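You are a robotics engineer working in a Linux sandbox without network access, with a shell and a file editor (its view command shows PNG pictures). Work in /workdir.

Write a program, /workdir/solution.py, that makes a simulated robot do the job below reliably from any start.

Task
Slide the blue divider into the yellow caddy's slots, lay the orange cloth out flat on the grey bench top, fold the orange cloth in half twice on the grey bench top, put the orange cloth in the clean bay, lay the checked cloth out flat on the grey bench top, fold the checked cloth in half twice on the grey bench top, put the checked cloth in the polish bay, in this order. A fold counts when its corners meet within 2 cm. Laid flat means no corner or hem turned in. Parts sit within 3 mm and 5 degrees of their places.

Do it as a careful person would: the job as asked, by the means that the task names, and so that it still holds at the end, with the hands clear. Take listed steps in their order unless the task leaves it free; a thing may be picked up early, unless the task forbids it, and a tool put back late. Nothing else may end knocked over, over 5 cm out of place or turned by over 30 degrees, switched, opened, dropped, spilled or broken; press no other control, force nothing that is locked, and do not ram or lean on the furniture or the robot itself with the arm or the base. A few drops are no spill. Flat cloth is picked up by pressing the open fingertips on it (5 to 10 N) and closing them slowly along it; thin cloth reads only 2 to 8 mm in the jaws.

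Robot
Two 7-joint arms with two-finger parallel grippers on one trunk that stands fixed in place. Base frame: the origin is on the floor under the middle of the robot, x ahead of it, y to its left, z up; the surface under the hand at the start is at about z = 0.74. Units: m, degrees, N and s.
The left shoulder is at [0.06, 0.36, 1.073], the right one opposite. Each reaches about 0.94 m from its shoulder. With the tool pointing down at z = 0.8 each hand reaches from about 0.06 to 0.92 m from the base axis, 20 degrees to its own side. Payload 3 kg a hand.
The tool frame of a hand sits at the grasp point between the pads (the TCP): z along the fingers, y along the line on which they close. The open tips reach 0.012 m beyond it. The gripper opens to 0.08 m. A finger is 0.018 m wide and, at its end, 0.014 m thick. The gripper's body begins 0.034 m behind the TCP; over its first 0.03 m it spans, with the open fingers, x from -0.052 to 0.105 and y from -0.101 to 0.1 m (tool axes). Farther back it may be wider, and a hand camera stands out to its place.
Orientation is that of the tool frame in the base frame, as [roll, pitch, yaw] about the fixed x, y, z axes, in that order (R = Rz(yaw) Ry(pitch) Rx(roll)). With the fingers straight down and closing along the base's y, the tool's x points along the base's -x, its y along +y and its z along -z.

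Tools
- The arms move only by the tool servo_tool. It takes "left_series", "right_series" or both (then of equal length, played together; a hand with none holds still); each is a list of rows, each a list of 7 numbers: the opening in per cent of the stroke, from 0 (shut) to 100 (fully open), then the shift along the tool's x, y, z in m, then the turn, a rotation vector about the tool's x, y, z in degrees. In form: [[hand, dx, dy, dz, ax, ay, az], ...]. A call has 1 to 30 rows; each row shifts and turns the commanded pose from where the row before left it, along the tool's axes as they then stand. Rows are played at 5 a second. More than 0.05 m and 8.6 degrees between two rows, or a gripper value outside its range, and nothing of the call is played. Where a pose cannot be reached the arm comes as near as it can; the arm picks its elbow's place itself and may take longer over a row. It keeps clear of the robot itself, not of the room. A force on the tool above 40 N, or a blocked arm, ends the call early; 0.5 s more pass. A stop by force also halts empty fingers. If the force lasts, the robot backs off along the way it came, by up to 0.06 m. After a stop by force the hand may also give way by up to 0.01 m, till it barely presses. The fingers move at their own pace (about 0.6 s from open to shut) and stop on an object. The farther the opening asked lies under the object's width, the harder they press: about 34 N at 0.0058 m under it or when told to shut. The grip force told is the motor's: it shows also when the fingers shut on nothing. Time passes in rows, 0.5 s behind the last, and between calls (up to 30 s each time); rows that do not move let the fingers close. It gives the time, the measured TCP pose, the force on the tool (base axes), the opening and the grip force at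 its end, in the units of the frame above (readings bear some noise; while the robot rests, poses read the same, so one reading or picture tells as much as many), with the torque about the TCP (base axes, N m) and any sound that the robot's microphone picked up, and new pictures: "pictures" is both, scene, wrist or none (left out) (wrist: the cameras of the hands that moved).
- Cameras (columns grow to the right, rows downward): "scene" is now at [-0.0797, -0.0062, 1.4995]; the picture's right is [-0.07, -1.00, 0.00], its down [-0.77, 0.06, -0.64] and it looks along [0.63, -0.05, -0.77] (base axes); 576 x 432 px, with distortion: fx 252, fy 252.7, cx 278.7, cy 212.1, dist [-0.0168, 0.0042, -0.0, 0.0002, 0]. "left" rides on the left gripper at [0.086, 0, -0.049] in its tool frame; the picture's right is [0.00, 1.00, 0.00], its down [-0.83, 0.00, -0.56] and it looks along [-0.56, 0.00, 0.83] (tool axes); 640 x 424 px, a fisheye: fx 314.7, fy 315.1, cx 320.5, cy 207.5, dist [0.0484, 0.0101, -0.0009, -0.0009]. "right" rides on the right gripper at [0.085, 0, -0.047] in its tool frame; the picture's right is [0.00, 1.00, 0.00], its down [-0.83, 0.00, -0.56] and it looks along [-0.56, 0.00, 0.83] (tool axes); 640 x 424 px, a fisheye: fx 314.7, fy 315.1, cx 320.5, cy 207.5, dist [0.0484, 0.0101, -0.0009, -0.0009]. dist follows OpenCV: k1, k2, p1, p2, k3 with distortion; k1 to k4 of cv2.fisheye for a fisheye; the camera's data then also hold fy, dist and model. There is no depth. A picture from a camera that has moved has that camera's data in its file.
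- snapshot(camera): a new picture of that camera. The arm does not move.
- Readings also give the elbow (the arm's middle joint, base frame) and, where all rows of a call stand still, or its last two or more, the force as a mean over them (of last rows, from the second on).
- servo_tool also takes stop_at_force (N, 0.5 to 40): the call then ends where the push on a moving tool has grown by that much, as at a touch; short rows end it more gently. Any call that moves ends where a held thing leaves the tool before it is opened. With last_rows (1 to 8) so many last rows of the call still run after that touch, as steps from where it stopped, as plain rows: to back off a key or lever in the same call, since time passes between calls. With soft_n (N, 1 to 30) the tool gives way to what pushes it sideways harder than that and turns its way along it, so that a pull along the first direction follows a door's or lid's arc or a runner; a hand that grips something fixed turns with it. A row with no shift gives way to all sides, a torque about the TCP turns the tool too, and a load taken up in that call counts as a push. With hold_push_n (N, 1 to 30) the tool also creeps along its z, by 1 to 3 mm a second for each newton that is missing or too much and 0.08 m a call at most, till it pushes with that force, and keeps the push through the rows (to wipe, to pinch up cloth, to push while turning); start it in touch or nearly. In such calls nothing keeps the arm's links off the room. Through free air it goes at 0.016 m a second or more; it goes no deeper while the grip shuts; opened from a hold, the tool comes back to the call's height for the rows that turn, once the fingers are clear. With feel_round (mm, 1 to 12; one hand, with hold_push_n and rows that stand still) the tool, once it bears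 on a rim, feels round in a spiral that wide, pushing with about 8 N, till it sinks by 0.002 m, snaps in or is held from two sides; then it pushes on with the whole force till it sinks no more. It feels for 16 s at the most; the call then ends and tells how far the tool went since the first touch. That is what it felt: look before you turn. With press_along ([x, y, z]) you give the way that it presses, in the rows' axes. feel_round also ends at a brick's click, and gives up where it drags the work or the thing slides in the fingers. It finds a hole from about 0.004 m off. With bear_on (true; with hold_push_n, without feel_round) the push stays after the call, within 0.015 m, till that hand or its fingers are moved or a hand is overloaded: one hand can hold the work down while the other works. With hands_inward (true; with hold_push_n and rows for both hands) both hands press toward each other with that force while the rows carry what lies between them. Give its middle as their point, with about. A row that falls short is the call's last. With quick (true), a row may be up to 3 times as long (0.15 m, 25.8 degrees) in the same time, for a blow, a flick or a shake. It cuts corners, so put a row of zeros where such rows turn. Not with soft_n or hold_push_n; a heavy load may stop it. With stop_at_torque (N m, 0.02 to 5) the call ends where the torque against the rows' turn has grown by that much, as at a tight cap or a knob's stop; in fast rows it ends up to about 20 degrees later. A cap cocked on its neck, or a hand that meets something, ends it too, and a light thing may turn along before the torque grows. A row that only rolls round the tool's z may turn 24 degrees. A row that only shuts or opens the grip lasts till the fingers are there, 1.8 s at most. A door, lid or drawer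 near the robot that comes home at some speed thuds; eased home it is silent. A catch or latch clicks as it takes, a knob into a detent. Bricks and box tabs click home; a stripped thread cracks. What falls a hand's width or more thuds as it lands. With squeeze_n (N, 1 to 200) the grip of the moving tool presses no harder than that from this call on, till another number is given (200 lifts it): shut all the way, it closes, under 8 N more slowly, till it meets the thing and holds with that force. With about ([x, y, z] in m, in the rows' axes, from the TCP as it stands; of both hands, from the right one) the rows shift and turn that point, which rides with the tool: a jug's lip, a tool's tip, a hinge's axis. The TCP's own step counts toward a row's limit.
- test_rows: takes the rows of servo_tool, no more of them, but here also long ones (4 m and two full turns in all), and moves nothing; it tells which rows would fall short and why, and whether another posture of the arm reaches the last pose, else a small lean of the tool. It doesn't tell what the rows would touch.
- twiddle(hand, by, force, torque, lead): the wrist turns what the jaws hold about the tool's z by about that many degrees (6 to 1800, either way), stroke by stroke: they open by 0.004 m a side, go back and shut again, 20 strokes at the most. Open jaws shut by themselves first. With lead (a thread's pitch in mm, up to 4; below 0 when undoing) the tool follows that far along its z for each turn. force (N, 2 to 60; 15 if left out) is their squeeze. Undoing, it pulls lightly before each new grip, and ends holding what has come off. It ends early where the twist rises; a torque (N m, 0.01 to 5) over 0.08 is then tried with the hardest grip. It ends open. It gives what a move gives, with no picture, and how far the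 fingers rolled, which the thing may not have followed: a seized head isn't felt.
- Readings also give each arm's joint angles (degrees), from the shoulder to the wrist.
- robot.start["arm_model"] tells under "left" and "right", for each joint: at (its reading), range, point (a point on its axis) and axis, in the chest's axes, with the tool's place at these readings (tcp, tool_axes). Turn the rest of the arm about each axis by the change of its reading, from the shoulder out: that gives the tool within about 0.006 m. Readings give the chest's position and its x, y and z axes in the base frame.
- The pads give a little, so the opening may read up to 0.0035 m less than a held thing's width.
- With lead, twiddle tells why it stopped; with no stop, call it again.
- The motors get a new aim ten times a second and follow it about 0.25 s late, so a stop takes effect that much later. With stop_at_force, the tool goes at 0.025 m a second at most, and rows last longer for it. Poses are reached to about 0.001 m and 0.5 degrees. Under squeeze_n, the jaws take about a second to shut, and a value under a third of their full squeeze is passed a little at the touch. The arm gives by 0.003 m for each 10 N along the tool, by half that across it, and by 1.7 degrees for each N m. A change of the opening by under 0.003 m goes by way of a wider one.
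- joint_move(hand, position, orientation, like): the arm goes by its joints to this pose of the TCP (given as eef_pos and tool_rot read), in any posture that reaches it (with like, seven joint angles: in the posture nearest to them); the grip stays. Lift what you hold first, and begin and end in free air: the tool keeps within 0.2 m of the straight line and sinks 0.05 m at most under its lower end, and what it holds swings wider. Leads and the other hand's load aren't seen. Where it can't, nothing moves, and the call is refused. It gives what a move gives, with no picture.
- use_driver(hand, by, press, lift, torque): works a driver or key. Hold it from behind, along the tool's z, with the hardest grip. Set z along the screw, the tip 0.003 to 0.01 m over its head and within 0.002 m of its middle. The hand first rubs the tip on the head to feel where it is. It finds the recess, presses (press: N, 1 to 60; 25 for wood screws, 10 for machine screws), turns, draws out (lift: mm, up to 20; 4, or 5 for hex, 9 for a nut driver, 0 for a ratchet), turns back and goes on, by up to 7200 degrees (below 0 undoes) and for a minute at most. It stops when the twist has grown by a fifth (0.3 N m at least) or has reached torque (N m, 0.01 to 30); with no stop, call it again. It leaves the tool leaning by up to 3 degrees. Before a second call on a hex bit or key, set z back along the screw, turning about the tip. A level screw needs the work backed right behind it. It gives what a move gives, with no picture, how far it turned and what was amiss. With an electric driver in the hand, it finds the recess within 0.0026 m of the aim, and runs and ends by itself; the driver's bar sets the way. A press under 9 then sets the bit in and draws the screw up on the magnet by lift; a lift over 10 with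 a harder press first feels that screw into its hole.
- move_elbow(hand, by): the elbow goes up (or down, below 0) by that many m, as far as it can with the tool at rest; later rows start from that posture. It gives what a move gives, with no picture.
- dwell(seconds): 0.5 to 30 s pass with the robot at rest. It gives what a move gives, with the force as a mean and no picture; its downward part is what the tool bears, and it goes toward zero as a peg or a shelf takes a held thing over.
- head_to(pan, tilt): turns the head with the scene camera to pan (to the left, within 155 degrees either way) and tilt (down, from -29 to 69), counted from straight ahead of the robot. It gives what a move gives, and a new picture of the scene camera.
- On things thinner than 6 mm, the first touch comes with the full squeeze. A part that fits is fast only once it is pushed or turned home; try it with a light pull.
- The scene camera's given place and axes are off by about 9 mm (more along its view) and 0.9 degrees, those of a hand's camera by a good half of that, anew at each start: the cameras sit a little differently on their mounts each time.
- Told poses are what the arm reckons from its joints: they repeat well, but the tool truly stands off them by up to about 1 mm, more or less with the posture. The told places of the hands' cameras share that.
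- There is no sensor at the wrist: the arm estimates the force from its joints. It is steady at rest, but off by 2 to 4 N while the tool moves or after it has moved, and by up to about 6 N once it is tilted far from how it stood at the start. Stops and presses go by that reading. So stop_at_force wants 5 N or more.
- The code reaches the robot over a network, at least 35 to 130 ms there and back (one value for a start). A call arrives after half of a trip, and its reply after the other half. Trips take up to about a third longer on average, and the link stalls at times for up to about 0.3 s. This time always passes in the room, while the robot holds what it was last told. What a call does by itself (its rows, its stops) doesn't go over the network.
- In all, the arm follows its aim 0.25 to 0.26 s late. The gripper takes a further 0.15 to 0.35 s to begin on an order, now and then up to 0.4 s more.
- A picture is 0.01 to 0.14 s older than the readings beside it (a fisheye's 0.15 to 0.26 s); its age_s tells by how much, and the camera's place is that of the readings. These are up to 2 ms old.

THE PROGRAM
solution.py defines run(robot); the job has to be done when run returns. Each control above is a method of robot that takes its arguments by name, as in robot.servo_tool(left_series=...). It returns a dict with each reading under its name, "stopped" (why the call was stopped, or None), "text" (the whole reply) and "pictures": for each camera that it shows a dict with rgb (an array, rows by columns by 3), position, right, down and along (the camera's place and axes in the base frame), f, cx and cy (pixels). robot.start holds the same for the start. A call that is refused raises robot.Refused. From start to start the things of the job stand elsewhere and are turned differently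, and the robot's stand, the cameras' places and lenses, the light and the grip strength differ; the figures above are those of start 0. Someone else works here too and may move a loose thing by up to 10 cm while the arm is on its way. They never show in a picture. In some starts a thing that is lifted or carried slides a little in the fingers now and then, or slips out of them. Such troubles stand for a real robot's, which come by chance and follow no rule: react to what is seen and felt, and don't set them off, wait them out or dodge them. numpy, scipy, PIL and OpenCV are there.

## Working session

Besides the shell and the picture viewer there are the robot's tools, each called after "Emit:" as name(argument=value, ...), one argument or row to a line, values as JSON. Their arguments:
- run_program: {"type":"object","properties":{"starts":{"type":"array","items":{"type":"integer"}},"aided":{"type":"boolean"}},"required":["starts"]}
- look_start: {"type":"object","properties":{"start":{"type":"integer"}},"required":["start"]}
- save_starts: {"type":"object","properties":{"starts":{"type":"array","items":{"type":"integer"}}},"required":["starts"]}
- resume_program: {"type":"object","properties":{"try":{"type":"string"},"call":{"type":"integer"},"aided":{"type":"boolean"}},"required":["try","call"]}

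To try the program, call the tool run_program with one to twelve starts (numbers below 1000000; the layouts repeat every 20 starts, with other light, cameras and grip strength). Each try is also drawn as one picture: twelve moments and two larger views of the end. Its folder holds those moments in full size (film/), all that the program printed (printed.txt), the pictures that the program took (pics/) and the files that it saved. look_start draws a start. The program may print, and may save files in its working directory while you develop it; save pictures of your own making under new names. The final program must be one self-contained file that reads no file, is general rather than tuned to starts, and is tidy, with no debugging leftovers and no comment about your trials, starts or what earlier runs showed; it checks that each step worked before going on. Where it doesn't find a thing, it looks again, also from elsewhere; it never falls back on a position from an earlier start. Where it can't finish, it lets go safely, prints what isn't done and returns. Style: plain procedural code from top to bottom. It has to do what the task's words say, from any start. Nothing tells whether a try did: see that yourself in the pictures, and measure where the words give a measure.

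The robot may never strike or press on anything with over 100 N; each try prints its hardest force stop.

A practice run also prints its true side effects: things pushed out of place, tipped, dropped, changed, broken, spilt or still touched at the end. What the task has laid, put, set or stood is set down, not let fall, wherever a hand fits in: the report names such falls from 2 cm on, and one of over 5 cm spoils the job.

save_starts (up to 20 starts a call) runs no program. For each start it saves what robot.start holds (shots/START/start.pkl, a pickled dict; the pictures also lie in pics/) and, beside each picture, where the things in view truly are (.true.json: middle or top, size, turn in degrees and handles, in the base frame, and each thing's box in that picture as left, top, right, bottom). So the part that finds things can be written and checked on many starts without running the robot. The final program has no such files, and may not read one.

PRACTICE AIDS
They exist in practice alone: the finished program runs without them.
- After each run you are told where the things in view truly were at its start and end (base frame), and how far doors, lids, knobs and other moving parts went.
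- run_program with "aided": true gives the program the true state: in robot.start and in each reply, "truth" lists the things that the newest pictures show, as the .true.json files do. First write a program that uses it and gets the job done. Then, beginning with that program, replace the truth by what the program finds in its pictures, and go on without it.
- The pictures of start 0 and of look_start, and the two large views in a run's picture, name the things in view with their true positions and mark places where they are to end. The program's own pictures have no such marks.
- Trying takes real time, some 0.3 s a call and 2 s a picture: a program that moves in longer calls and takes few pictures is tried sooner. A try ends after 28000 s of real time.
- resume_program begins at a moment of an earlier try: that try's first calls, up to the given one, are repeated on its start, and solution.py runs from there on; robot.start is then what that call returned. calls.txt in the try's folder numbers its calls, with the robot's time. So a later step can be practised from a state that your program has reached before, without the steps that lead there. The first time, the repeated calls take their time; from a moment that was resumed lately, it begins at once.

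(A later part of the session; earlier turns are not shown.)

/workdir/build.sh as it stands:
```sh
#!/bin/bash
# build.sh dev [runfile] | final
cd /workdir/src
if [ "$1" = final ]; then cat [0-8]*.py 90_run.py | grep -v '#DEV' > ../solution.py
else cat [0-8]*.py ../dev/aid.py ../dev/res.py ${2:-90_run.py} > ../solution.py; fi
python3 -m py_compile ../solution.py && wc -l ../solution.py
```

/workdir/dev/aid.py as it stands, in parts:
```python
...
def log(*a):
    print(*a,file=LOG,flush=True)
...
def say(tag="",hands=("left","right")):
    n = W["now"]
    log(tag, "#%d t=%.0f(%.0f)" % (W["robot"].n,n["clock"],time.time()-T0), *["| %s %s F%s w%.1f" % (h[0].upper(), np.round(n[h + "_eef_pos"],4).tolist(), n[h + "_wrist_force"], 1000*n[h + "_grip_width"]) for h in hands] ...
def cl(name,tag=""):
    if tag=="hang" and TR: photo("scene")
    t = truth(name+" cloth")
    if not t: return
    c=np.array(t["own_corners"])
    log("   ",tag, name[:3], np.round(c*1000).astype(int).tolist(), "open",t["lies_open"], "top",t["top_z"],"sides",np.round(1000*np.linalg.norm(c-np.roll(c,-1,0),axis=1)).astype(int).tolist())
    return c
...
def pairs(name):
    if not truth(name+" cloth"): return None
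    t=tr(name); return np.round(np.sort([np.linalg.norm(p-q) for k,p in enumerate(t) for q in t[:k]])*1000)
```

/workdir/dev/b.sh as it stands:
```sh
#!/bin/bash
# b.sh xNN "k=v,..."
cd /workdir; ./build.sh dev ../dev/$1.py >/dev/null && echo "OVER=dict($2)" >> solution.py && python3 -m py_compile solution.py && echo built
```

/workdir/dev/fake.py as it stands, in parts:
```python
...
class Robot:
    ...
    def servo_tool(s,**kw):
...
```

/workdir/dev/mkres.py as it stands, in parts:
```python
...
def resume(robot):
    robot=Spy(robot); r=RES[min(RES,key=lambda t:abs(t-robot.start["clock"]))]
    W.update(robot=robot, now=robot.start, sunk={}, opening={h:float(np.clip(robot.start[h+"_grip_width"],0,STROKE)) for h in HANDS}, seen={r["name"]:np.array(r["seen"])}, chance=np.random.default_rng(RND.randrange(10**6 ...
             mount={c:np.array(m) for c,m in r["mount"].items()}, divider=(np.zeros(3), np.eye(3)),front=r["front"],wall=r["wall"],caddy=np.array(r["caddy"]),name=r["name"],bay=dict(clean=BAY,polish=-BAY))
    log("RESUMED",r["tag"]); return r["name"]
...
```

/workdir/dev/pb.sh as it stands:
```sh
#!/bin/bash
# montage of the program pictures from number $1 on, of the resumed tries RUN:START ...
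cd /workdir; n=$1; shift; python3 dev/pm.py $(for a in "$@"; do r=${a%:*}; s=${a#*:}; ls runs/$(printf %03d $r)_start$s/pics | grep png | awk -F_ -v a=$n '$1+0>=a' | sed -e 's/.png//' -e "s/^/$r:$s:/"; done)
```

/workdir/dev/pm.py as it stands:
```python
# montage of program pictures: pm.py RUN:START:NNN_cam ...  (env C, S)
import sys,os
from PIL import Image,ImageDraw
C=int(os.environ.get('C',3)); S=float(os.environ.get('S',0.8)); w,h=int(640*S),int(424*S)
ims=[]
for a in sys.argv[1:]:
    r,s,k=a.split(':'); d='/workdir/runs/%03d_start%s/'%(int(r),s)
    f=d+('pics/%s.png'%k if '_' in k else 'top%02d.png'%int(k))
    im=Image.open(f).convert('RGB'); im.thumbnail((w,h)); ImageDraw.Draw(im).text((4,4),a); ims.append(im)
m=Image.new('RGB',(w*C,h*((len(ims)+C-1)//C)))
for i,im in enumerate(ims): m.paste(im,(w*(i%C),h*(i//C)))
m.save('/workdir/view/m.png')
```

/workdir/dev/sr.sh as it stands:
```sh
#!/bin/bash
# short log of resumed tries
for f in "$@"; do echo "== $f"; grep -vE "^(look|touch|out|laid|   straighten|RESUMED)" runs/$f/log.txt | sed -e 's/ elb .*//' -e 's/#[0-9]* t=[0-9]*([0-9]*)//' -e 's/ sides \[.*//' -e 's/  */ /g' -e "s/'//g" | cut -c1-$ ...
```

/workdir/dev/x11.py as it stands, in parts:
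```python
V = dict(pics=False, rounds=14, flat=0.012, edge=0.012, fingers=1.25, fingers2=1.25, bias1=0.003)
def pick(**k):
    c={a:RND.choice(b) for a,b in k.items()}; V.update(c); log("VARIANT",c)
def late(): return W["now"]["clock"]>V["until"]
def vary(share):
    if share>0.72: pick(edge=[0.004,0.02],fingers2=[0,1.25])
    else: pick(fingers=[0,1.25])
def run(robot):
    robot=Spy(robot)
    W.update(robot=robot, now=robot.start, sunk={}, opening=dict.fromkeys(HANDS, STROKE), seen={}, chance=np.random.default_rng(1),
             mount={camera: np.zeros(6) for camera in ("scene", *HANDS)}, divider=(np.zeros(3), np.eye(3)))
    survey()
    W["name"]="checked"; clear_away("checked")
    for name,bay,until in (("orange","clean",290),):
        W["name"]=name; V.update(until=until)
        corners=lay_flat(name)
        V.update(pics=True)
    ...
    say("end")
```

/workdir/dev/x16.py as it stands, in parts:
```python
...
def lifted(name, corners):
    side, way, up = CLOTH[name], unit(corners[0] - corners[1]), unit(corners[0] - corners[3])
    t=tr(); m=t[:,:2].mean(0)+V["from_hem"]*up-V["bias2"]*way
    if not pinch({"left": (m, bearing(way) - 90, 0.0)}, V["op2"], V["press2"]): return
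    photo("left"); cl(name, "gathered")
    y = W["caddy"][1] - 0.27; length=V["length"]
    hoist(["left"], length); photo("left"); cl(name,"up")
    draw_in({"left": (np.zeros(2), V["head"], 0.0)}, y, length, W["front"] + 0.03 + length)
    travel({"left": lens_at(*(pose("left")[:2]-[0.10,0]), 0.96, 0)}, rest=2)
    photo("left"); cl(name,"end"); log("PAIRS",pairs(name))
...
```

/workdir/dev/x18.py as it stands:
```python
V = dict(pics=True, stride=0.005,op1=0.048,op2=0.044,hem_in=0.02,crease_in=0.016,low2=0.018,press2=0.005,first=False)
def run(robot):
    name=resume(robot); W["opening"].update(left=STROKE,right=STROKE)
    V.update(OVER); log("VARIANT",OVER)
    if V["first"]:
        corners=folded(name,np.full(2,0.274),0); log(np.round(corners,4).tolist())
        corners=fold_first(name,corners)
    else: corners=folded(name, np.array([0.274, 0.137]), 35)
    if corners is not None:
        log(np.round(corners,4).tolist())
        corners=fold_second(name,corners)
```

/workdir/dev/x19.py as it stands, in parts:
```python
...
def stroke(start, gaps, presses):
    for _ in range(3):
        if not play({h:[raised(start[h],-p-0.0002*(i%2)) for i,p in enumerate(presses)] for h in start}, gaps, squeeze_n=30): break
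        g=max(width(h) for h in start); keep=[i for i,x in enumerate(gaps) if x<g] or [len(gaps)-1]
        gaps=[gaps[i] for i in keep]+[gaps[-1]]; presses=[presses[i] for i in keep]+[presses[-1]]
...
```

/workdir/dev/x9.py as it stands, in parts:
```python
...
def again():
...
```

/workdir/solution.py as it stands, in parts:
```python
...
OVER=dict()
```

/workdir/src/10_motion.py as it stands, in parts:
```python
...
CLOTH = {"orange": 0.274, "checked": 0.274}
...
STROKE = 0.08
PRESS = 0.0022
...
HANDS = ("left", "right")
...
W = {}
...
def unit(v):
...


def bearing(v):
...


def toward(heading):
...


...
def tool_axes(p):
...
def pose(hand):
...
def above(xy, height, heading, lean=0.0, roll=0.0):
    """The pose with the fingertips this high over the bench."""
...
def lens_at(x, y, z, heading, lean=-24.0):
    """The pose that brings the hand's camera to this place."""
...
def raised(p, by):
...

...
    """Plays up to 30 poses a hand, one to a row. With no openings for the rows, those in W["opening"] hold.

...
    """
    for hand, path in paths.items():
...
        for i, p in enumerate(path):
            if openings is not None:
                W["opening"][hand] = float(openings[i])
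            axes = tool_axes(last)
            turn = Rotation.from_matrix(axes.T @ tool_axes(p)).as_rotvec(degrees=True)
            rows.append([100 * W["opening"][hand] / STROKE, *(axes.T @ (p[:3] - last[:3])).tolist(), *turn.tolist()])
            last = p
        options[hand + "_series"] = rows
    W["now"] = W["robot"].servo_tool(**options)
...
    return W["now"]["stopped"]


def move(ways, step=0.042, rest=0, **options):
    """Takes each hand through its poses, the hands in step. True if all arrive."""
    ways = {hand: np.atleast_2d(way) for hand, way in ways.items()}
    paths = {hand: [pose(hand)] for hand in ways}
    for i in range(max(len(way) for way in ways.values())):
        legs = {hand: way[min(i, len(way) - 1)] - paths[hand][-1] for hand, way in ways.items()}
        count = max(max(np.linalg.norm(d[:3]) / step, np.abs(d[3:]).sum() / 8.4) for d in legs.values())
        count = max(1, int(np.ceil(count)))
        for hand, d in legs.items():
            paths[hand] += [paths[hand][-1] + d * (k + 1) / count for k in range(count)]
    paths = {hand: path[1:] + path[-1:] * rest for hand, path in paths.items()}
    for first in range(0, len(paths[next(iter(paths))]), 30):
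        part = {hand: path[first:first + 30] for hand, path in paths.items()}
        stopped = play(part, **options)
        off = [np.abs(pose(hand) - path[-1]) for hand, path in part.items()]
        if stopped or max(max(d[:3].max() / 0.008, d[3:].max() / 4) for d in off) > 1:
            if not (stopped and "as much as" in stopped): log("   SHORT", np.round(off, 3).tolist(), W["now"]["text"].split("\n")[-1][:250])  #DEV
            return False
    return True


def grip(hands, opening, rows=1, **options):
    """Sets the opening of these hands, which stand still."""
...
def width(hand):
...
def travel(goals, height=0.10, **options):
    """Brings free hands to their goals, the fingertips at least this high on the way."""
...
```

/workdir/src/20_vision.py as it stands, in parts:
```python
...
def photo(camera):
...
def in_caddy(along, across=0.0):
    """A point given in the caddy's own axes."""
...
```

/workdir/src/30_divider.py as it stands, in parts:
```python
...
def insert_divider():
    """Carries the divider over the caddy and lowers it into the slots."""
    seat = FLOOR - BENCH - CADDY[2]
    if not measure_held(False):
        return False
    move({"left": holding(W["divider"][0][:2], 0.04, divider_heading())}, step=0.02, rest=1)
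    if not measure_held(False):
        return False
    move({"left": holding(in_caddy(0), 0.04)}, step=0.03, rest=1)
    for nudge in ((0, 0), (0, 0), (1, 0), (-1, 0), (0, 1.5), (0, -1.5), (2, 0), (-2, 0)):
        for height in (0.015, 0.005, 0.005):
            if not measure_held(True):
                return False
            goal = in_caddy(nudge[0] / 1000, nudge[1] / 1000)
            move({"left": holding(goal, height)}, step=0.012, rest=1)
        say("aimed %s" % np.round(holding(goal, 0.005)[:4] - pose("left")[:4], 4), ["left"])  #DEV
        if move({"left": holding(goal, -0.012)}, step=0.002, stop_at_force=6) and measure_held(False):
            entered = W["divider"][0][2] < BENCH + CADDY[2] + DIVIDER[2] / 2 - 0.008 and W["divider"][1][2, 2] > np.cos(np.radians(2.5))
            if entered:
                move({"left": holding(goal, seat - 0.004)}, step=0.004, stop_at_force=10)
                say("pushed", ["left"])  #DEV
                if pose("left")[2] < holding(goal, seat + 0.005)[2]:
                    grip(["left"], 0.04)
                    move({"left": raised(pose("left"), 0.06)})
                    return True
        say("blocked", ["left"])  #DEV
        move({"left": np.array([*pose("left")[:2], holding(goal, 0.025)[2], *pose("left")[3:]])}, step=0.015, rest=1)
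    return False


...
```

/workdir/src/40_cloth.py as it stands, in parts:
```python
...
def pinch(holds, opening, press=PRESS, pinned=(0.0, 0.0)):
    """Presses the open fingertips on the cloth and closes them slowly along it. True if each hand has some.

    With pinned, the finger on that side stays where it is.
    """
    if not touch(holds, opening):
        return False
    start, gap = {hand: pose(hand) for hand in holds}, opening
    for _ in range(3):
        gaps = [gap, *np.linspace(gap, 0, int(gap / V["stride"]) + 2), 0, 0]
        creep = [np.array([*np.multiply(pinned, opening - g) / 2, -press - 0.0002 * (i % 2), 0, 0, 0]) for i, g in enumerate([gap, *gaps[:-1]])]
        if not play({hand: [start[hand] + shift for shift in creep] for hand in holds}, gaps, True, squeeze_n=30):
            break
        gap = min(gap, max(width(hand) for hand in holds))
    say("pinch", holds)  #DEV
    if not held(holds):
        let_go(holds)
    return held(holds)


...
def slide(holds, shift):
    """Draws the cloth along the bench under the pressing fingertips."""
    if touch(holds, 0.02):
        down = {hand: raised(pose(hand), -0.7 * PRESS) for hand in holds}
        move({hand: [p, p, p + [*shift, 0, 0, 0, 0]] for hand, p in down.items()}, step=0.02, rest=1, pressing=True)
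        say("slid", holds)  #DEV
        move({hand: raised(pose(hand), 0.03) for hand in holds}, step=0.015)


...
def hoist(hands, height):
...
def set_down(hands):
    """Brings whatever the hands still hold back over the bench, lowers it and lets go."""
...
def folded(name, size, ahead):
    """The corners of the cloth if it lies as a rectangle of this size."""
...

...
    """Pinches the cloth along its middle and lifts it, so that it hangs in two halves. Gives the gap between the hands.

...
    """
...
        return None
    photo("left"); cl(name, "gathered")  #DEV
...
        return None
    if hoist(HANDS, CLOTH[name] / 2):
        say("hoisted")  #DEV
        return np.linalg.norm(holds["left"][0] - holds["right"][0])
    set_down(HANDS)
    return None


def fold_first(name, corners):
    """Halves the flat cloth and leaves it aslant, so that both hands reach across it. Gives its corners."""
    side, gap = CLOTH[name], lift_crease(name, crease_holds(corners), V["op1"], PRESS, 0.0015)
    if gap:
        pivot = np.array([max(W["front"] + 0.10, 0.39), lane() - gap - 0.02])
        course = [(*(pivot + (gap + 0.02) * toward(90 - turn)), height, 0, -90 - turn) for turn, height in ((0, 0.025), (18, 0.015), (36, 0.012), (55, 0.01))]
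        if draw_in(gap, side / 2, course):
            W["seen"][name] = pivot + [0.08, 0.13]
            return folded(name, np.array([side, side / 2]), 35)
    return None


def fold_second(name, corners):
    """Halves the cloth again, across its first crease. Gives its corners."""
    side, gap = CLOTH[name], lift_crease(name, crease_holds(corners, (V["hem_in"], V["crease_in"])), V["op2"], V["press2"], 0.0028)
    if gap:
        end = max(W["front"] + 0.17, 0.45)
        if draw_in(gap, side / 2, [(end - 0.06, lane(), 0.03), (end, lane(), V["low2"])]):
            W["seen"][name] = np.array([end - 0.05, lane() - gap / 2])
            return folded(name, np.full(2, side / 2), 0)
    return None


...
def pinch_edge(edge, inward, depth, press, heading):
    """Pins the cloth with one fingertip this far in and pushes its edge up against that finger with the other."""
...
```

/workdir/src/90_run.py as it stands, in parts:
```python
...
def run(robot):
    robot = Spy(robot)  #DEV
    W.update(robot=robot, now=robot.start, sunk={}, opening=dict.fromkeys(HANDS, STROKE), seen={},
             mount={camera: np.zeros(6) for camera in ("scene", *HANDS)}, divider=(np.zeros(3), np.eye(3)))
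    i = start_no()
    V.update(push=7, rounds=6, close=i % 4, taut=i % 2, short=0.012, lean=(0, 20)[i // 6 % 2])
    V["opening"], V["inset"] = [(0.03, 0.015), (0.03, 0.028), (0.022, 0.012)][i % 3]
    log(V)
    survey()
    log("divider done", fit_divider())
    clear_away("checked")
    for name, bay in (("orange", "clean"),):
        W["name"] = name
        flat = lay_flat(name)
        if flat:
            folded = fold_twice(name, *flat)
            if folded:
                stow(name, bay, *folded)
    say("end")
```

View /workdir/view/m.png

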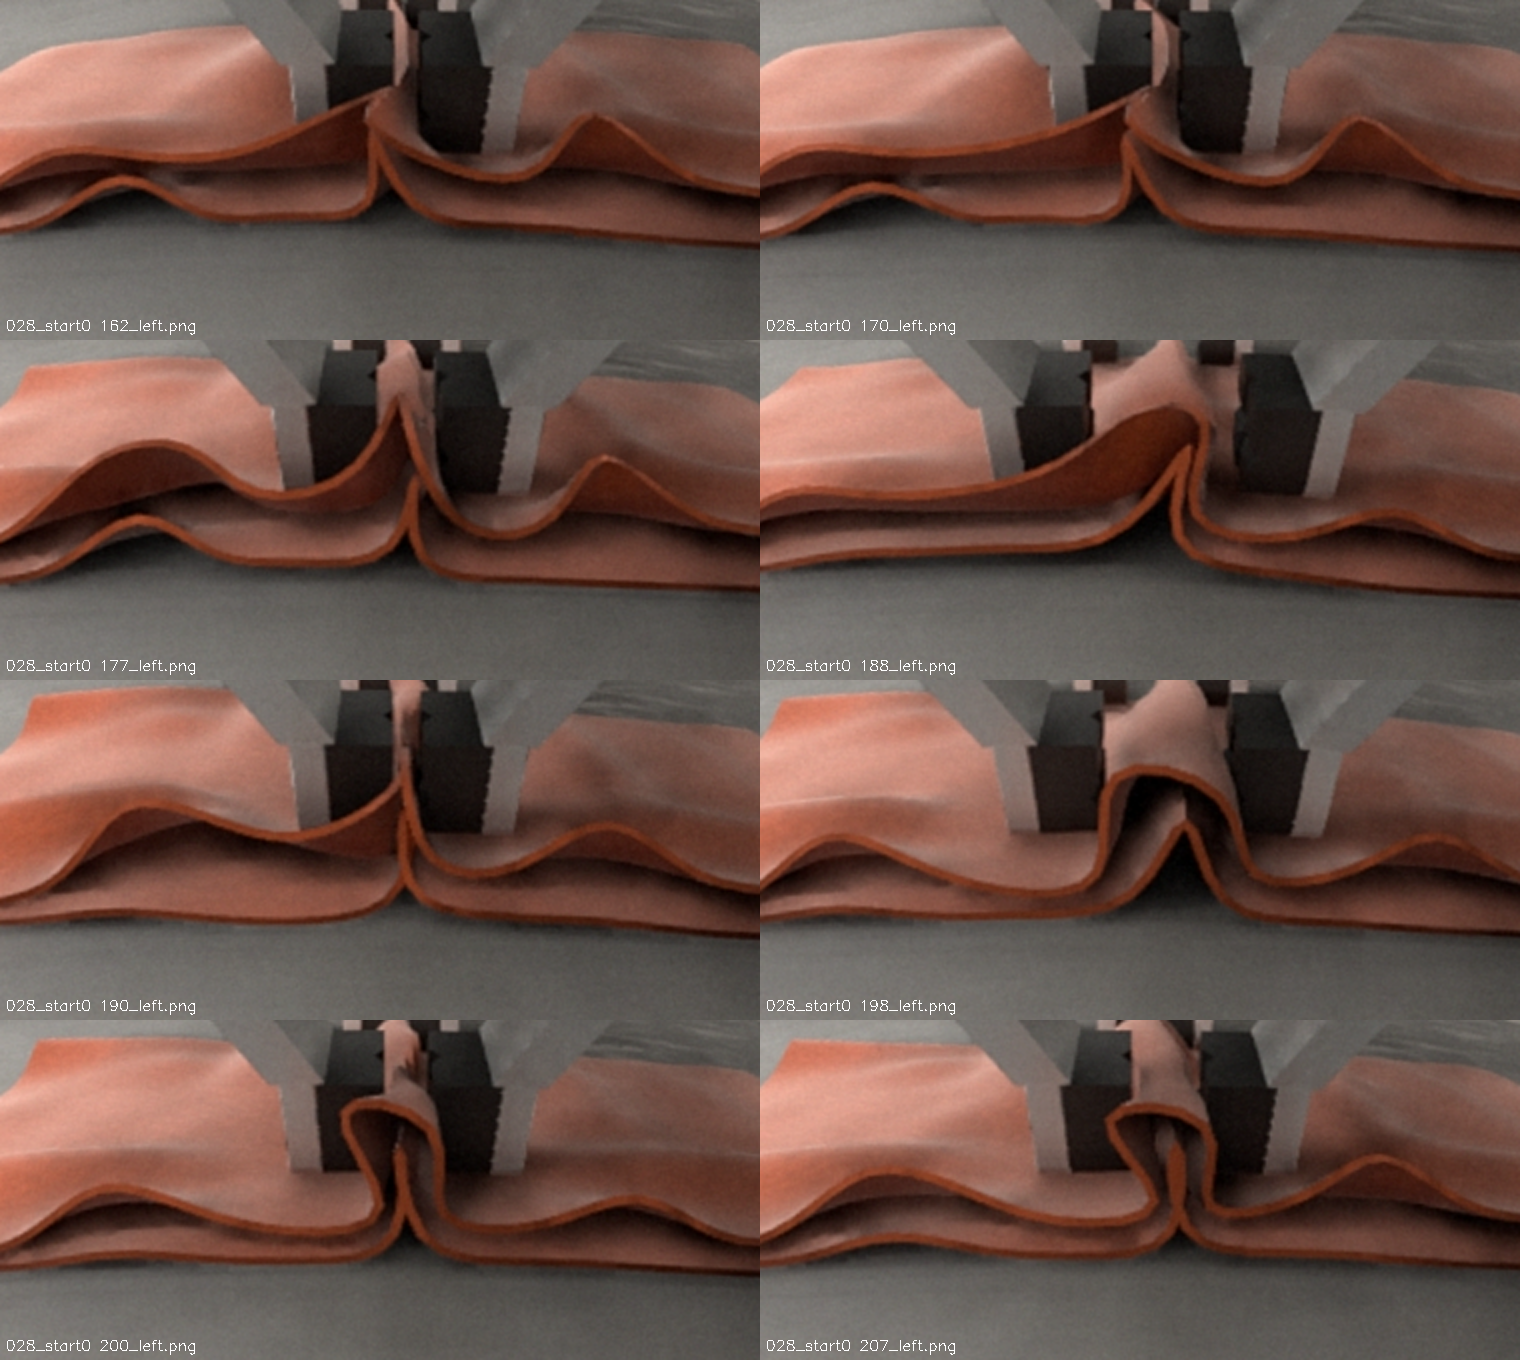

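```bash
cd /workdir
python3 - <<'E'
p='src/10_motion.py'; s=open(p).read()
old=s[s.index("def play("):s.index("def move(")]
new='''def play(paths, openings=None, pressing=False, **options):
    """Plays up to 30 poses a hand, one to a row. With no openings for the rows, those in W["opening"] hold.

    A pressing hand stays above its last pose, and its next rows count from that pose.
    """
    for hand, path in paths.items():
        last, rows = raised(pose(hand), -W["sunk"].pop(hand, 0.0)), []
        for i, p in enumerate(path):
            if openings is not None:
                W["opening"][hand] = float(openings[i])
            axes = tool_axes(last)
            turn = Rotation.from_matrix(axes.T @ tool_axes(p)).as_rotvec(degrees=True)
            rows.append([100 * W["opening"][hand] / STROKE, *(axes.T @ (p[:3] - last[:3])).tolist(), *turn.tolist()])
            last = p
        options[hand + "_series"] = rows
    W["now"] = W["robot"].servo_tool(**options)
    if pressing and not W["now"]["stopped"]:
        W["sunk"].update({hand: np.clip(pose(hand)[2] - path[-1][2], 0, 0.008) for hand, path in paths.items()})
    return W["now"]["stopped"]


'''
s=s.replace(old,new).replace("step=0.045, rest=0","step=0.042, rest=0")
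open(p,'w').write(s)
p='src/40_cloth.py'; s=open(p).read()
s=s.replace("gaps, squeeze_n=30):","gaps, True, squeeze_n=30):")
s=s.replace("step=0.02, rest=1)\n        say(\"slid\"","step=0.02, rest=1, pressing=True)\n        say(\"slid\"")
old=s[s.index("def lift_crease("):s.index("def fold_first(")]
new='''def lift_crease(name, holds, opening, press, least):
    """Pinches the cloth along its middle and lifts it, so that it hangs in two halves. Gives the gap between the hands.

    A ridge that is too thin lacks a layer, one that is too thick is no clean crease: it is smoothed out again.
    """
    if not holds or not pinch(holds, opening, press):
        return None
    photo("left"); cl(name, "gathered")  #DEV
    if not all(least < width(hand) < 0.0055 for hand in HANDS):
        gaps = np.linspace(0.01, opening + 0.014, 10)
        play({hand: [raised(pose(hand), -0.002 - 0.0002 * (i % 2)) for i in range(10)] for hand in HANDS}, gaps, True)
        move({hand: raised(pose(hand), 0.03) for hand in HANDS}, step=0.01)
        log("RESTORED")  #DEV
        return None
    if hoist(HANDS, CLOTH[name] / 2):
        say("hoisted")  #DEV
        return np.linalg.norm(holds["left"][0] - holds["right"][0])
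    set_down(HANDS)
    return None


'''
s=s.replace(old,new).replace('V["op1"], PRESS)','V["op1"], PRESS, 0.0015)').replace('V["press2"])','V["press2"], 0.0028)')
open(p,'w').write(s)
for p in ('dev/mkres.py','dev/x11.py','src/90_run.py'):
    s=open(p).read().replace("W.update(robot=robot, now=robot.start,","W.update(robot=robot, now=robot.start, sunk={},"); open(p,'w').write(s)
E
sed -i 's/press2=0.001/press2=0.005/' dev/x18.py
python3 dev/mkres.py 12:0:12 26:0:2:107 12:11:16 12:1:11 >/dev/null; dev/b.sh x18 ""
```

```text
built
```

Emit:
resume_program(
  try="026_start0",
  call=123,
  aided=true,
)

```text
start 0: the program ran to its end; ended at 272 s after 14 calls; force stops 0; side effects: none; picture: runs/029_start0/film.png
truly, at the start (base frame, m): blue divider middle [0.489, 0.421, 0.78], turned -70.0 degrees; orange cloth middle [0.412, -0.271, 0.758], its own corners [[0.389, -0.289, 0.741], [0.35, -0.206, 0.741], [0.438, -0.183, 0.741], [0.485, -0.351, 0.741]], 30% lying open; grey bench top top [0.645, 0.295, 0.74], turned 90.0 degrees; clean bay top [0.57, 0.25, 0.744], turned -180.0 degrees; checked cloth middle [0.638, -0.255, 0.757], its own corners [[0.694, -0.303, 0.744], [0.683, -0.192, 0.743], [0.63, -0.143, 0.744], [0.603, -0.316, 0.745]], 27% lying open; polish bay top [0.38, 0.25, 0.744], turned -180.0 degrees; yellow wiper caddy middle [0.475, 0.25, 0.767], turned -180.0 degrees; divider rest middle [0.489, 0.421, 0.751], turned -70.0 degrees
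truly, at the end (base frame, m): blue divider middle [0.489, 0.421, 0.78], turned -70.0 degrees; orange cloth middle [0.402, -0.05, 0.744], its own corners [[0.335, 0.014, 0.746], [0.34, 0.012, 0.741], [0.336, 0.009, 0.743], [0.331, 0.013, 0.745]], 26% lying open; grey bench top top [0.645, 0.295, 0.74], turned 90.0 degrees; clean bay top [0.57, 0.25, 0.744], turned -180.0 degrees; checked cloth middle [0.771, -0.438, 0.759], its own corners [[0.738, -0.497, 0.741], [0.795, -0.463, 0.741], [0.767, -0.404, 0.741], [0.729, -0.39, 0.741]], 21% lying open; polish bay top [0.38, 0.25, 0.744], turned -180.0 degrees; yellow wiper caddy middle [0.475, 0.25, 0.767], turned -180.0 degrees; divider rest middle [0.489, 0.421, 0.751], turned -70.0 degrees
```

```bash
cd /workdir; dev/sr.sh 029_start0; C=3 dev/pb.sh 158 29:0
```

```text
== 029_start0
VARIANT {}
 seen ora [[324, -162, 743], [548, -5, 745], [550, -7, 741], [322, -163, 741]] open 0.52 top 0.749
FOLDED [0.27 0.14] corners [6. 3. 2. 5.] sides 4 quad [132. 274. 136. 279.] PAIRS [ 3. 5. 274. 274. 276. 276.]
[[0.5515, -0.0071], [0.6262, -0.1162], [0.4008, -0.272], [0.3197, -0.1629]]
pinch | L [0.4496, -0.1021, 0.7565] F[2.4, 0.8, 13.4] w3.8 | R [0.5063, -0.181, 0.7558] F[-0.1, -0.1, 17.1] w3.5
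 gathered ora [[340, -156, 743], [532, -16, 745], [535, -18, 741], [337, -157, 741]] open 0.45 top 0.758
hoisted | L [0.4489, -0.1015, 0.8915] F[1.3, -1.1, 0.3] w3.8 | R [0.5048, -0.1817, 0.8907] F[-0.3, 0.4, -1.9] w3.5
 hang ora [[205, 20, 684], [217, 8, 673], [209, 9, 671], [208, 12, 669]] open 0.07 top 0.809
 seen ora [[335, 14, 746], [340, 12, 741], [336, 9, 743], [331, 13, 745]] open 0.26 top 0.755
FOLDED [0.14 0.14] corners [2. 4. 3. 3.] sides 3 quad [135. 139. 139. 137.] PAIRS [ 4. 5. 6. 7. 7. 10.]
```

View /workdir/view/m.png

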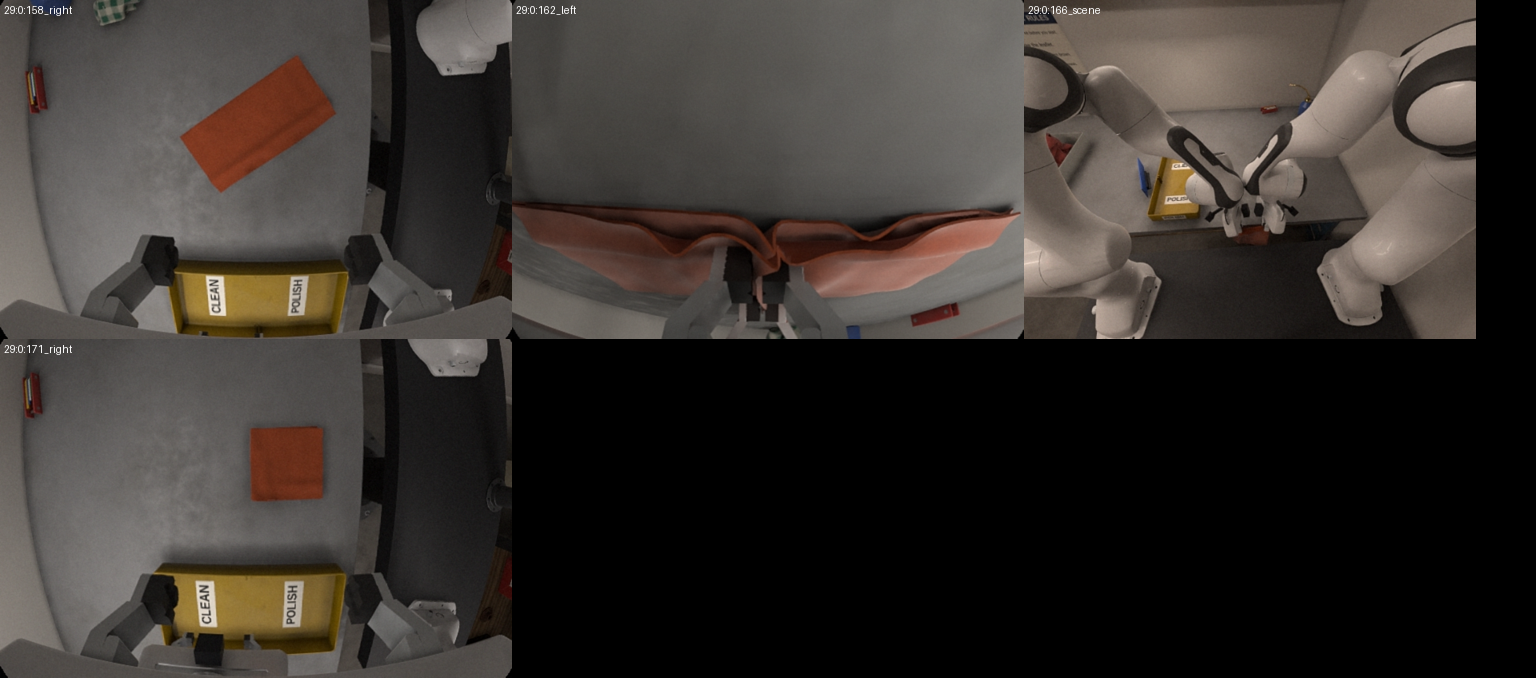

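```bash
cd /workdir; grep -h "VARIANT" runs/01[4-9]_*/log.txt | cut -c1-200; grep -n "off=" dev/x1[3-6].py | cut -c1-250; grep -h STOWED runs/0*/log.txt; dev/sr.sh 018_start0 | tail -12; tail -2 runs/029_start0/calls.txt
```

```text
VARIANT {'bias2': 0.002, 'hems': 0.0, 'op2': 0.06, 'press2': 0.005, 'deep': 0.04, 'off': 0.006, 'roll': 0.0, 'press3': 0.004, 'aside': 0.015, 'low': 0.016}
VARIANT {'hand': 'left', 'from_hem': 0.05, 'deep2': 0.032, 'press2': 0.0022, 'tilt2': 0, 'bias2': -0.003, 'low2': 0.014, 'wide': 0.06, 'deep': 0.04, 'off': 0.006, 'roll': 3.0, 'press3': 0.003, 'aside'
VARIANT {'deep2': 0.032, 'press2': 0.0022, 'room': 0.05, 'bias2': 0.0, 'low2': 0.012, 'wide': 0.04, 'deep': 0.04, 'off': 0.006, 'roll': 1.5, 'press3': 0.003, 'low': 0.016}
VARIANT {'deep2': 0.014, 'op2': 0.045, 'press2': 0.0022, 'room': 0.05, 'bias2': 0.0, 'low2': 0.004, 'wide': 0.06, 'press4': 0.003, 'deep': 0.04, 'off': 0.006, 'roll': 1.5, 'press3': 0.003, 'low': 0.01
VARIANT {'deep2': 0.028, 'hemward': 0.0, 'ironed': 0.022, 'press2': 0.0022, 'room': 0.05, 'bias2': 0.0, 'low2': 0.012, 'wide': 0.04, 'press4': 0.0, 'deep': 0.04, 'off': 0.006, 'roll': 1.5, 'press3': 0
VARIANT {'kind': 'end', 'from_hem': 0.018}
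dev/x13.py:6:    pick(hand=['left'],from_hem=[0.05],deep2=[0.032],press2=[0.0022],tilt2=[0],bias2=[-0.003],low2=[0.014],wide=[0.06],deep=[0.04],off=[0.006],roll=[3.0],press3=[0.003],aside=[0.015],low=[0.016])
dev/x14.py:7:    pick(deep2=[0.028],hemward=[0.0],ironed=[0.022],press2=[0.0022],room=[0.05],bias2=[0.0],low2=[0.012],wide=[0.04],press4=[0.0],deep=[0.04],off=[0.006],roll=[1.5],press3=[0.003],low=[0.016])
dev/x15.py:31:    V.update(kind="end",deep2=0.032,from_hem=0.02,press2=0.0022,bias2=0.0,low2=0.012,wide=0.04,off=0.006,roll=1.0,high=0.9,turn=1,lean=0,tilt=0,swing=0,op2=0.06)
STOWED [16. 17. 31. 45. 53. 67.]
STOWED [ 9. 18. 21. 40. 43. 48.]
STOWED [ 8. 14. 26. 27. 28. 29.]
STOWED [18. 20. 34. 34. 44. 48.]
STOWED [22. 26. 28. 35. 52. 57.]
STOWED [13. 23. 29. 37. 37. 60.]
STOWED [12. 41. 45. 49. 51. 52.]
STOWED [ 29.  31. 118. 126. 148. 154.]
STOWED [ 33.  53.  79. 195. 219. 250.]
STOWED [ 43.  65.  93. 155. 197. 235.]
STOWED [13. 17. 25. 54. 54. 55.]
STOWED [14. 21. 25. 28. 28. 32.]
[ 6. 19. 19. 21. 24. 40.]
ironed | L [0.3126, -0.0187, 0.756] F[-2.2, -0.4, 8.7] w79.9
 seen ora [[305, 58, 741], [298, 26, 741], [287, 40, 748], [317, 30, 744]] open 0.25 top 0.761
FOLDED [0.14 0.14] corners [ 7. 5. 6. 13.] sides 6 rect [0.142 0.138] PAIRS [19. 20. 26. 31. 32. 33.]
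pinch | L [0.3871, -0.0198, 0.7554] F[1.1, -0.4, 11.0] w3.5
 edge ora [[298, 50, 741], [288, 20, 741], [276, 34, 748], [308, 24, 744]] open 0.21 top 0.772
over bay | L [0.5718, 0.3182, 0.9492] F[-0.8, -0.7, -0.1] w3.5
 hang ora [[618, 364, 851], [607, 311, 811], [608, 335, 814], [607, 331, 852]] open 0.09 top 0.963
in bay | L [0.571, 0.22, 0.7695] F[-0.3, -0.7, 1.7] w3.5
 down ora [[616, 320, 772], [605, 318, 745], [612, 330, 745], [603, 303, 759]] open 0.2 top 0.787
 stowed ora [[616, 321, 771], [605, 318, 745], [612, 330, 745], [603, 303, 759]] open 0.24 top 0.775
STOWED [14. 21. 25. 28. 28. 32.]
136 271.5 s servo_tool
137 271.6 s snapshot
```

```bash
cd /workdir; cat > dev/x20.py <<'E'
V = dict(pics=True, stride=0.005,deep=0.03,off=0.006,roll=1.5,press3=0.003,low=0.016,kind="B",bay="clean",op=0.044,row=0.02,along=0.5)
def stow(name, bay, corners):
    along, inward = W["bay"][bay], unit(corners[3] - corners[0])
    if V["kind"]=="B":
        ok=pinch_edge((corners[0]+corners[1])/2, inward, V["deep"], V["press3"], -90); length=CLOTH[name]/2-0.017
    elif V["kind"]=="C":
        ok=pinch({"left":((corners[0]+corners[1])/2+V["row"]*inward,bearing(inward)+90-360*(bearing(inward)>0),0.0)},V["op"],V["press3"]); length=CLOTH[name]/2-V["row"]
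    else:
        inward=-inward; edge=corners[3]+V["along"]*(corners[2]-corners[3]); length=CLOTH[name]/2-V["row"]
        if V["kind"]=="H": ok=pinch_edge(edge, inward, V["deep"], V["press3"], -90)
        else: ok=pinch({"left":(edge+V["row"]*inward,bearing(inward)-90,0.0)},V["op"],V["press3"])
    if not ok: return False
    photo("left"); cl(name, "edge")
    heading = W["caddy"][2] - 180 * (along > 0)
    start = pose("left")
    sense = -np.sign(toward(start[3]+90) @ inward) * (-1 if along > 0 else 1)
    move({"left": [above(start[:2] + 0.3 * length * inward, 0.65 * length, start[3]), above(start[:2] + 0.7 * length * inward, length + 0.02, start[3])]}, step=0.02, rest=1)
    say("peeled", ["left"]); photo("left"); cl(name, "peeled")
    move({"left": [raised(pose("left"),0.08), above(in_caddy(along, -sense * 0.125), length + 0.10, heading), above(in_caddy(along, -sense * 0.125), length + 0.028, heading)]}, step=0.03, rest=2)
    say("over bay", ["left"]); photo("left"); cl(name, "hang")
    r=length-0.03
    course = [(-0.098+r*np.sin(a), 0.054+r*np.cos(a)) for a in (0.0,0.4,0.8,1.2)]+[(length-0.102,0.04),(length-0.066, V["low"])]
    move({"left": [above(in_caddy(along, sense * across), height, heading) for across, height in course]}, step=0.015)
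    say("in bay", ["left"]); photo("left"); cl(name, "down")
    grip(["left"], 0.035)
    move({"left": raised(pose("left"), 0.10)}, step=0.02)
    W["opening"]["left"] = STROKE
    travel({"left": lens_at(*in_caddy(along), 1.0, -90)}, rest=2)
    photo("left"); cl(name, "stowed"); log("STOWED", pairs(name))
def run(robot):
    name=resume(robot); W["opening"].update(left=STROKE,right=STROKE)
    V.update(OVER); log("VARIANT",OVER)
    corners=folded(name, np.full(2,0.137), 0)
    stow(name,V["bay"],corners)
E
python3 dev/mkres.py 12:0:12 26:0:2:107 29:0:2:123 12:11:16 12:1:11; dev/b.sh x20 ""
```

```text
12:0:12 call 107 215.1
26:0:2:107 call 123 246.6
29:0:2:123 call 137 271.6
12:11:16 call 136 311.8
12:1:11 call 124 273.4
built
```

Emit:
resume_program(
  try="029_start0",
  call=137,
  aided=true,
)

```text
start 0: the program ran to its end; ended at 304 s after 17 calls; force stops 0; side effects: none; picture: runs/030_start0/film.png
truly, at the start (base frame, m): blue divider middle [0.489, 0.421, 0.78], turned -70.0 degrees; orange cloth middle [0.412, -0.271, 0.758], its own corners [[0.389, -0.289, 0.741], [0.35, -0.206, 0.741], [0.438, -0.183, 0.741], [0.485, -0.351, 0.741]], 30% lying open; grey bench top top [0.645, 0.295, 0.74], turned 90.0 degrees; clean bay top [0.57, 0.25, 0.744], turned -180.0 degrees; checked cloth middle [0.638, -0.255, 0.757], its own corners [[0.694, -0.303, 0.744], [0.683, -0.192, 0.743], [0.63, -0.143, 0.744], [0.603, -0.316, 0.745]], 27% lying open; polish bay top [0.38, 0.25, 0.744], turned -180.0 degrees; yellow wiper caddy middle [0.475, 0.25, 0.767], turned -180.0 degrees; divider rest middle [0.489, 0.421, 0.751], turned -70.0 degrees
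truly, at the end (base frame, m): blue divider middle [0.489, 0.421, 0.78], turned -70.0 degrees; orange cloth middle [0.575, 0.247, 0.75], its own corners [[0.643, 0.298, 0.753], [0.609, 0.3, 0.745], [0.64, 0.308, 0.747], [0.638, 0.313, 0.748]], 26% lying open; grey bench top top [0.645, 0.295, 0.74], turned 90.0 degrees; clean bay top [0.57, 0.249, 0.744], turned 180.0 degrees; checked cloth middle [0.771, -0.438, 0.759], its own corners [[0.738, -0.497, 0.741], [0.795, -0.463, 0.741], [0.767, -0.404, 0.741], [0.729, -0.39, 0.741]], 21% lying open; polish bay top [0.38, 0.25, 0.744], turned 180.0 degrees; yellow wiper caddy middle [0.475, 0.25, 0.767], turned 180.0 degrees; divider rest middle [0.489, 0.421, 0.751], turned -70.0 degrees; oil can middle [0.955, -0.429, 0.833], turned -110.0 degrees; hex key set middle [0.995, -0.24, 0.754], turned 102.0 degrees
```

```bash
cd /workdir; dev/b.sh x20 "kind='I',press3=0.004,op=0.042,row=0.034"
```

```text
built
```

Emit:
resume_program(
  try="029_start0",
  call=137,
  aided=true,
)

```text
start 0: the program ran to its end; ended at 301 s after 17 calls; force stops 0; side effects: none; picture: runs/031_start0/film.png
truly, at the start (base frame, m): blue divider middle [0.489, 0.421, 0.78], turned -70.0 degrees; orange cloth middle [0.412, -0.271, 0.758], its own corners [[0.389, -0.289, 0.741], [0.35, -0.206, 0.741], [0.438, -0.183, 0.741], [0.485, -0.351, 0.741]], 30% lying open; grey bench top top [0.645, 0.295, 0.74], turned 90.0 degrees; clean bay top [0.57, 0.25, 0.744], turned -180.0 degrees; checked cloth middle [0.638, -0.255, 0.757], its own corners [[0.694, -0.303, 0.744], [0.683, -0.192, 0.743], [0.63, -0.143, 0.744], [0.603, -0.316, 0.745]], 27% lying open; polish bay top [0.38, 0.25, 0.744],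 turned -180.0 degrees; yellow wiper caddy middle [0.475, 0.25, 0.767], turned -180.0 degrees; divider rest middle [0.489, 0.421, 0.751], turned -70.0 degrees
truly, at the end (base frame, m): blue divider middle [0.489, 0.421, 0.78], turned -70.0 degrees; orange cloth middle [0.56, 0.174, 0.774], its own corners [[0.617, 0.284, 0.745], [0.603, 0.149, 0.741], [0.498, 0.124, 0.748], [0.499, 0.136, 0.761]], 33% lying open; grey bench top top [0.645, 0.295, 0.74], turned 90.0 degrees; clean bay top [0.57, 0.25, 0.744], turned -180.0 degrees; checked cloth middle [0.771, -0.438, 0.759], its own corners [[0.738, -0.497, 0.741], [0.795, -0.463, 0.741], [0.767, -0.404, 0.741], [0.729, -0.39, 0.741]], 21% lying open; polish bay top [0.38, 0.25, 0.744], turned -180.0 degrees; yellow wiper caddy middle [0.475, 0.25, 0.767], turned -180.0 degrees; divider rest middle [0.489, 0.421, 0.751], turned -70.0 degrees; oil can middle [0.955, -0.429, 0.833], turned -110.0 degrees; hex key set middle [0.995, -0.24, 0.754], turned 102.0 degrees
```

```bash
cd /workdir; dev/sr.sh 030_start0 031_start0; C=5 S=0.6 dev/pb.sh 176 30:0 31:0
```

```text
== 030_start0
VARIANT {}
 seen ora [[335, 14, 746], [340, 12, 741], [336, 9, 743], [331, 13, 745]] open 0.26 top 0.755
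FOLDED [0.14 0.14] corners [2. 4. 2. 4.] sides 2 quad [135. 139. 139. 137.] PAIRS [ 4. 5. 6. 7. 7. 10.]
pinch | L [0.4425, -0.053, 0.7551] F[3.9, -1.2, 11.2] w4.9
 edge ora [[335, 11, 746], [338, 10, 741], [334, 7, 743], [329, 11, 745]] open 0.24 top 0.765
peeled | L [0.3563, -0.0551, 0.8898] F[-0.3, 0.3, -1.0] w4.3
 peeled ora [[338, 11, 773], [382, 2, 753], [372, 1, 753], [371, 0, 748]] open 0.09 top 0.891
over bay | L [0.5695, 0.376, 0.902] F[-0.2, 0.0, 0.3] w4.1
 hang ora [[631, 386, 780], [609, 332, 796], [627, 362, 765], [625, 366, 759]] open 0.09 top 0.903
in bay | L [0.5696, 0.1962, 0.7674] F[0.4, 0.5, 1.7] w4.3
 down ora [[642, 298, 753], [609, 301, 745], [640, 309, 748], [638, 313, 750]] open 0.24 top 0.775
 stowed ora [[643, 298, 753], [609, 300, 745], [640, 308, 747], [638, 313, 748]] open 0.26 top 0.765
STOWED [ 5. 12. 17. 32. 32. 35.]
== 031_start0
VARIANT {kind: I, press3: 0.004, op: 0.042, row: 0.034}
 seen ora [[335, 14, 746], [340, 12, 741], [336, 9, 743], [331, 13, 745]] open 0.26 top 0.755
FOLDED [0.14 0.14] corners [1. 3. 2. 3.] sides 2 quad [135. 139. 139. 137.] PAIRS [ 4. 5. 6. 7. 7. 10.]
pinch | L [0.367, -0.058, 0.7561] F[-3.9, 0.4, 17.1] w9.7
 edge ora [[332, 5, 750], [340, 10, 741], [337, 7, 744], [330, 8, 744]] open 0.23 top 0.764
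peeled | L [0.4389, -0.0533, 0.8719] F[-0.2, 0.3, -1.1] w9.5
 peeled ora [[402, -8, 835], [341, 12, 741], [337, 8, 746], [332, -1, 748]] open 0.23 top 0.873
over bay | L [0.5705, 0.1241, 0.8837] F[0.4, 0.4, -0.2] w9.5
 hang ora [[611, 160, 842], [549, 148, 741], [540, 145, 746], [524, 149, 741]] open 0.19 top 0.885
in bay | L [0.5714, 0.2876, 0.7676] F[-0.5, -0.4, 0.2] w9.5
 down ora [[617, 284, 745], [603, 149, 741], [498, 124, 748], [499, 130, 765]] open 0.32 top 0.817
 stowed ora [[617, 284, 745], [603, 149, 741], [498, 124, 748], [499, 136, 761]] open 0.33 top 0.815
STOWED [ 18. 107. 108. 136. 190. 199.]
```

View /workdir/view/m.png

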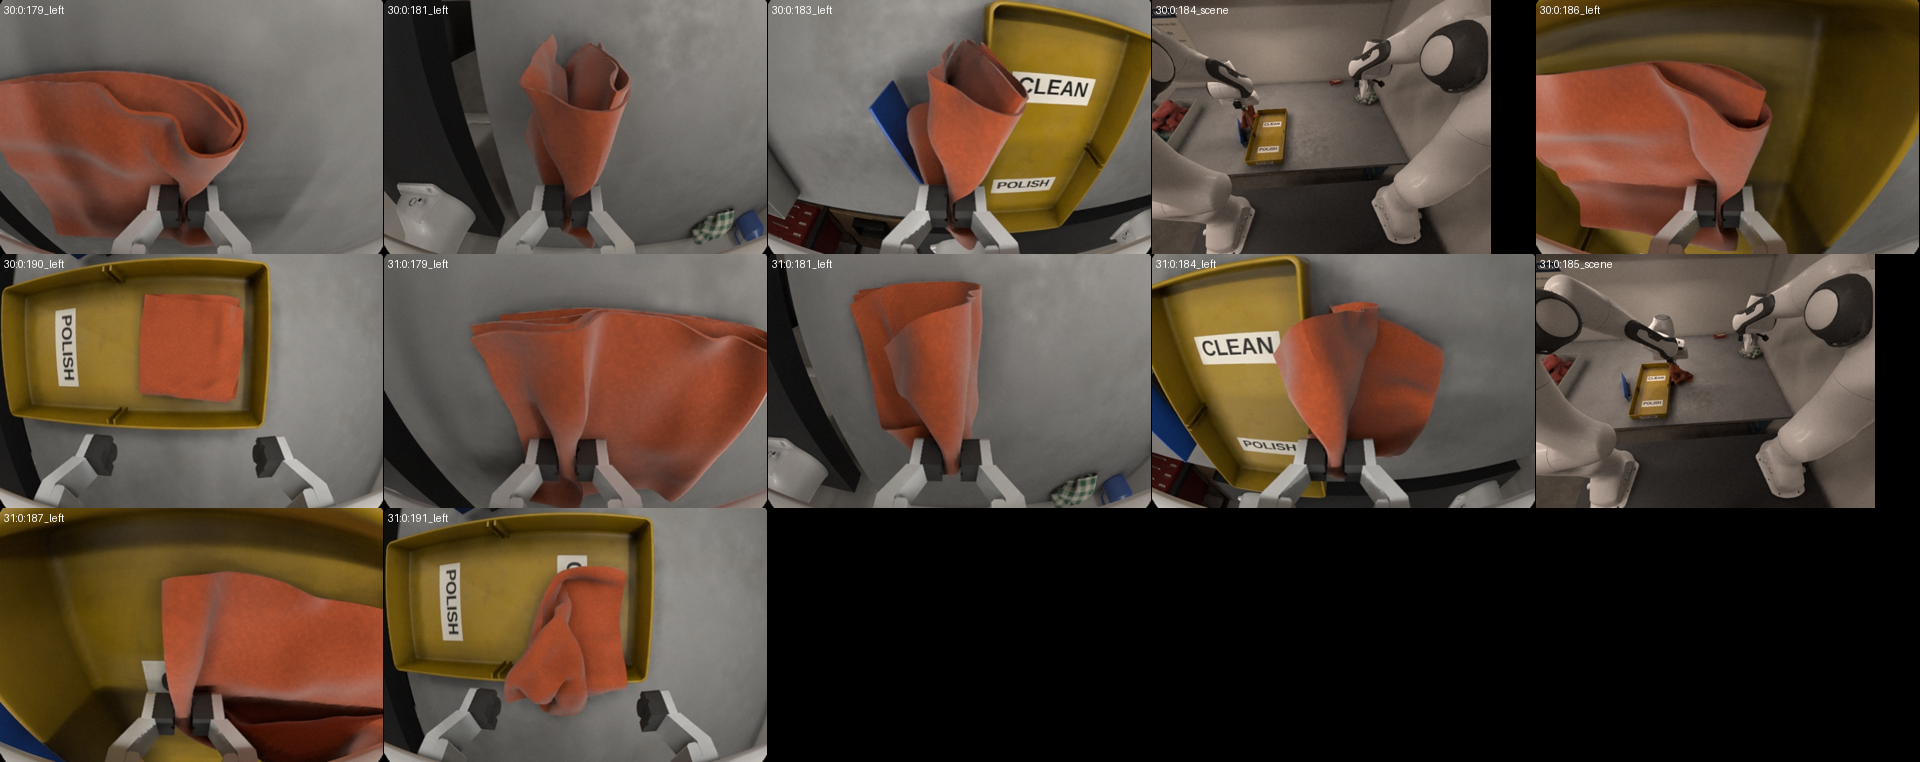

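```bash
cd /workdir
python3 - <<'E'
p='dev/x20.py'; s=open(p).read()
s=s.replace("along=0.5)","along=0.5,from_hem=0.068,out=0.165)")
s=s.replace('pinch_edge((corners[0]+corners[1])/2, inward','pinch_edge(corners[0]+V["from_hem"]*unit(corners[1]-corners[0]), inward')
s=s.replace('''    start = pose("left")
''','''    start = pose("left"); centre=along; along+=np.sign(along)*(0.068-V["from_hem"])
''')
s=s.replace('above(in_caddy(along, -sense * 0.125), length + 0.10, heading), above(in_caddy(along, -sense * 0.125), length + 0.028, heading)','above(in_caddy(along, -sense * V["out"]), length + 0.10, heading), above(in_caddy(along, -sense * V["out"]), length + 0.038, heading)')
s=s.replace("r=length-0.03","r=length-0.018").replace("(length-0.102,0.04)","(length-0.095,0.04)").replace("lens_at(*in_caddy(along), 1.0","lens_at(*in_caddy(centre), 1.0")
open(p,'w').write(s)
E
dev/b.sh x20 ""
```

```text
built
```

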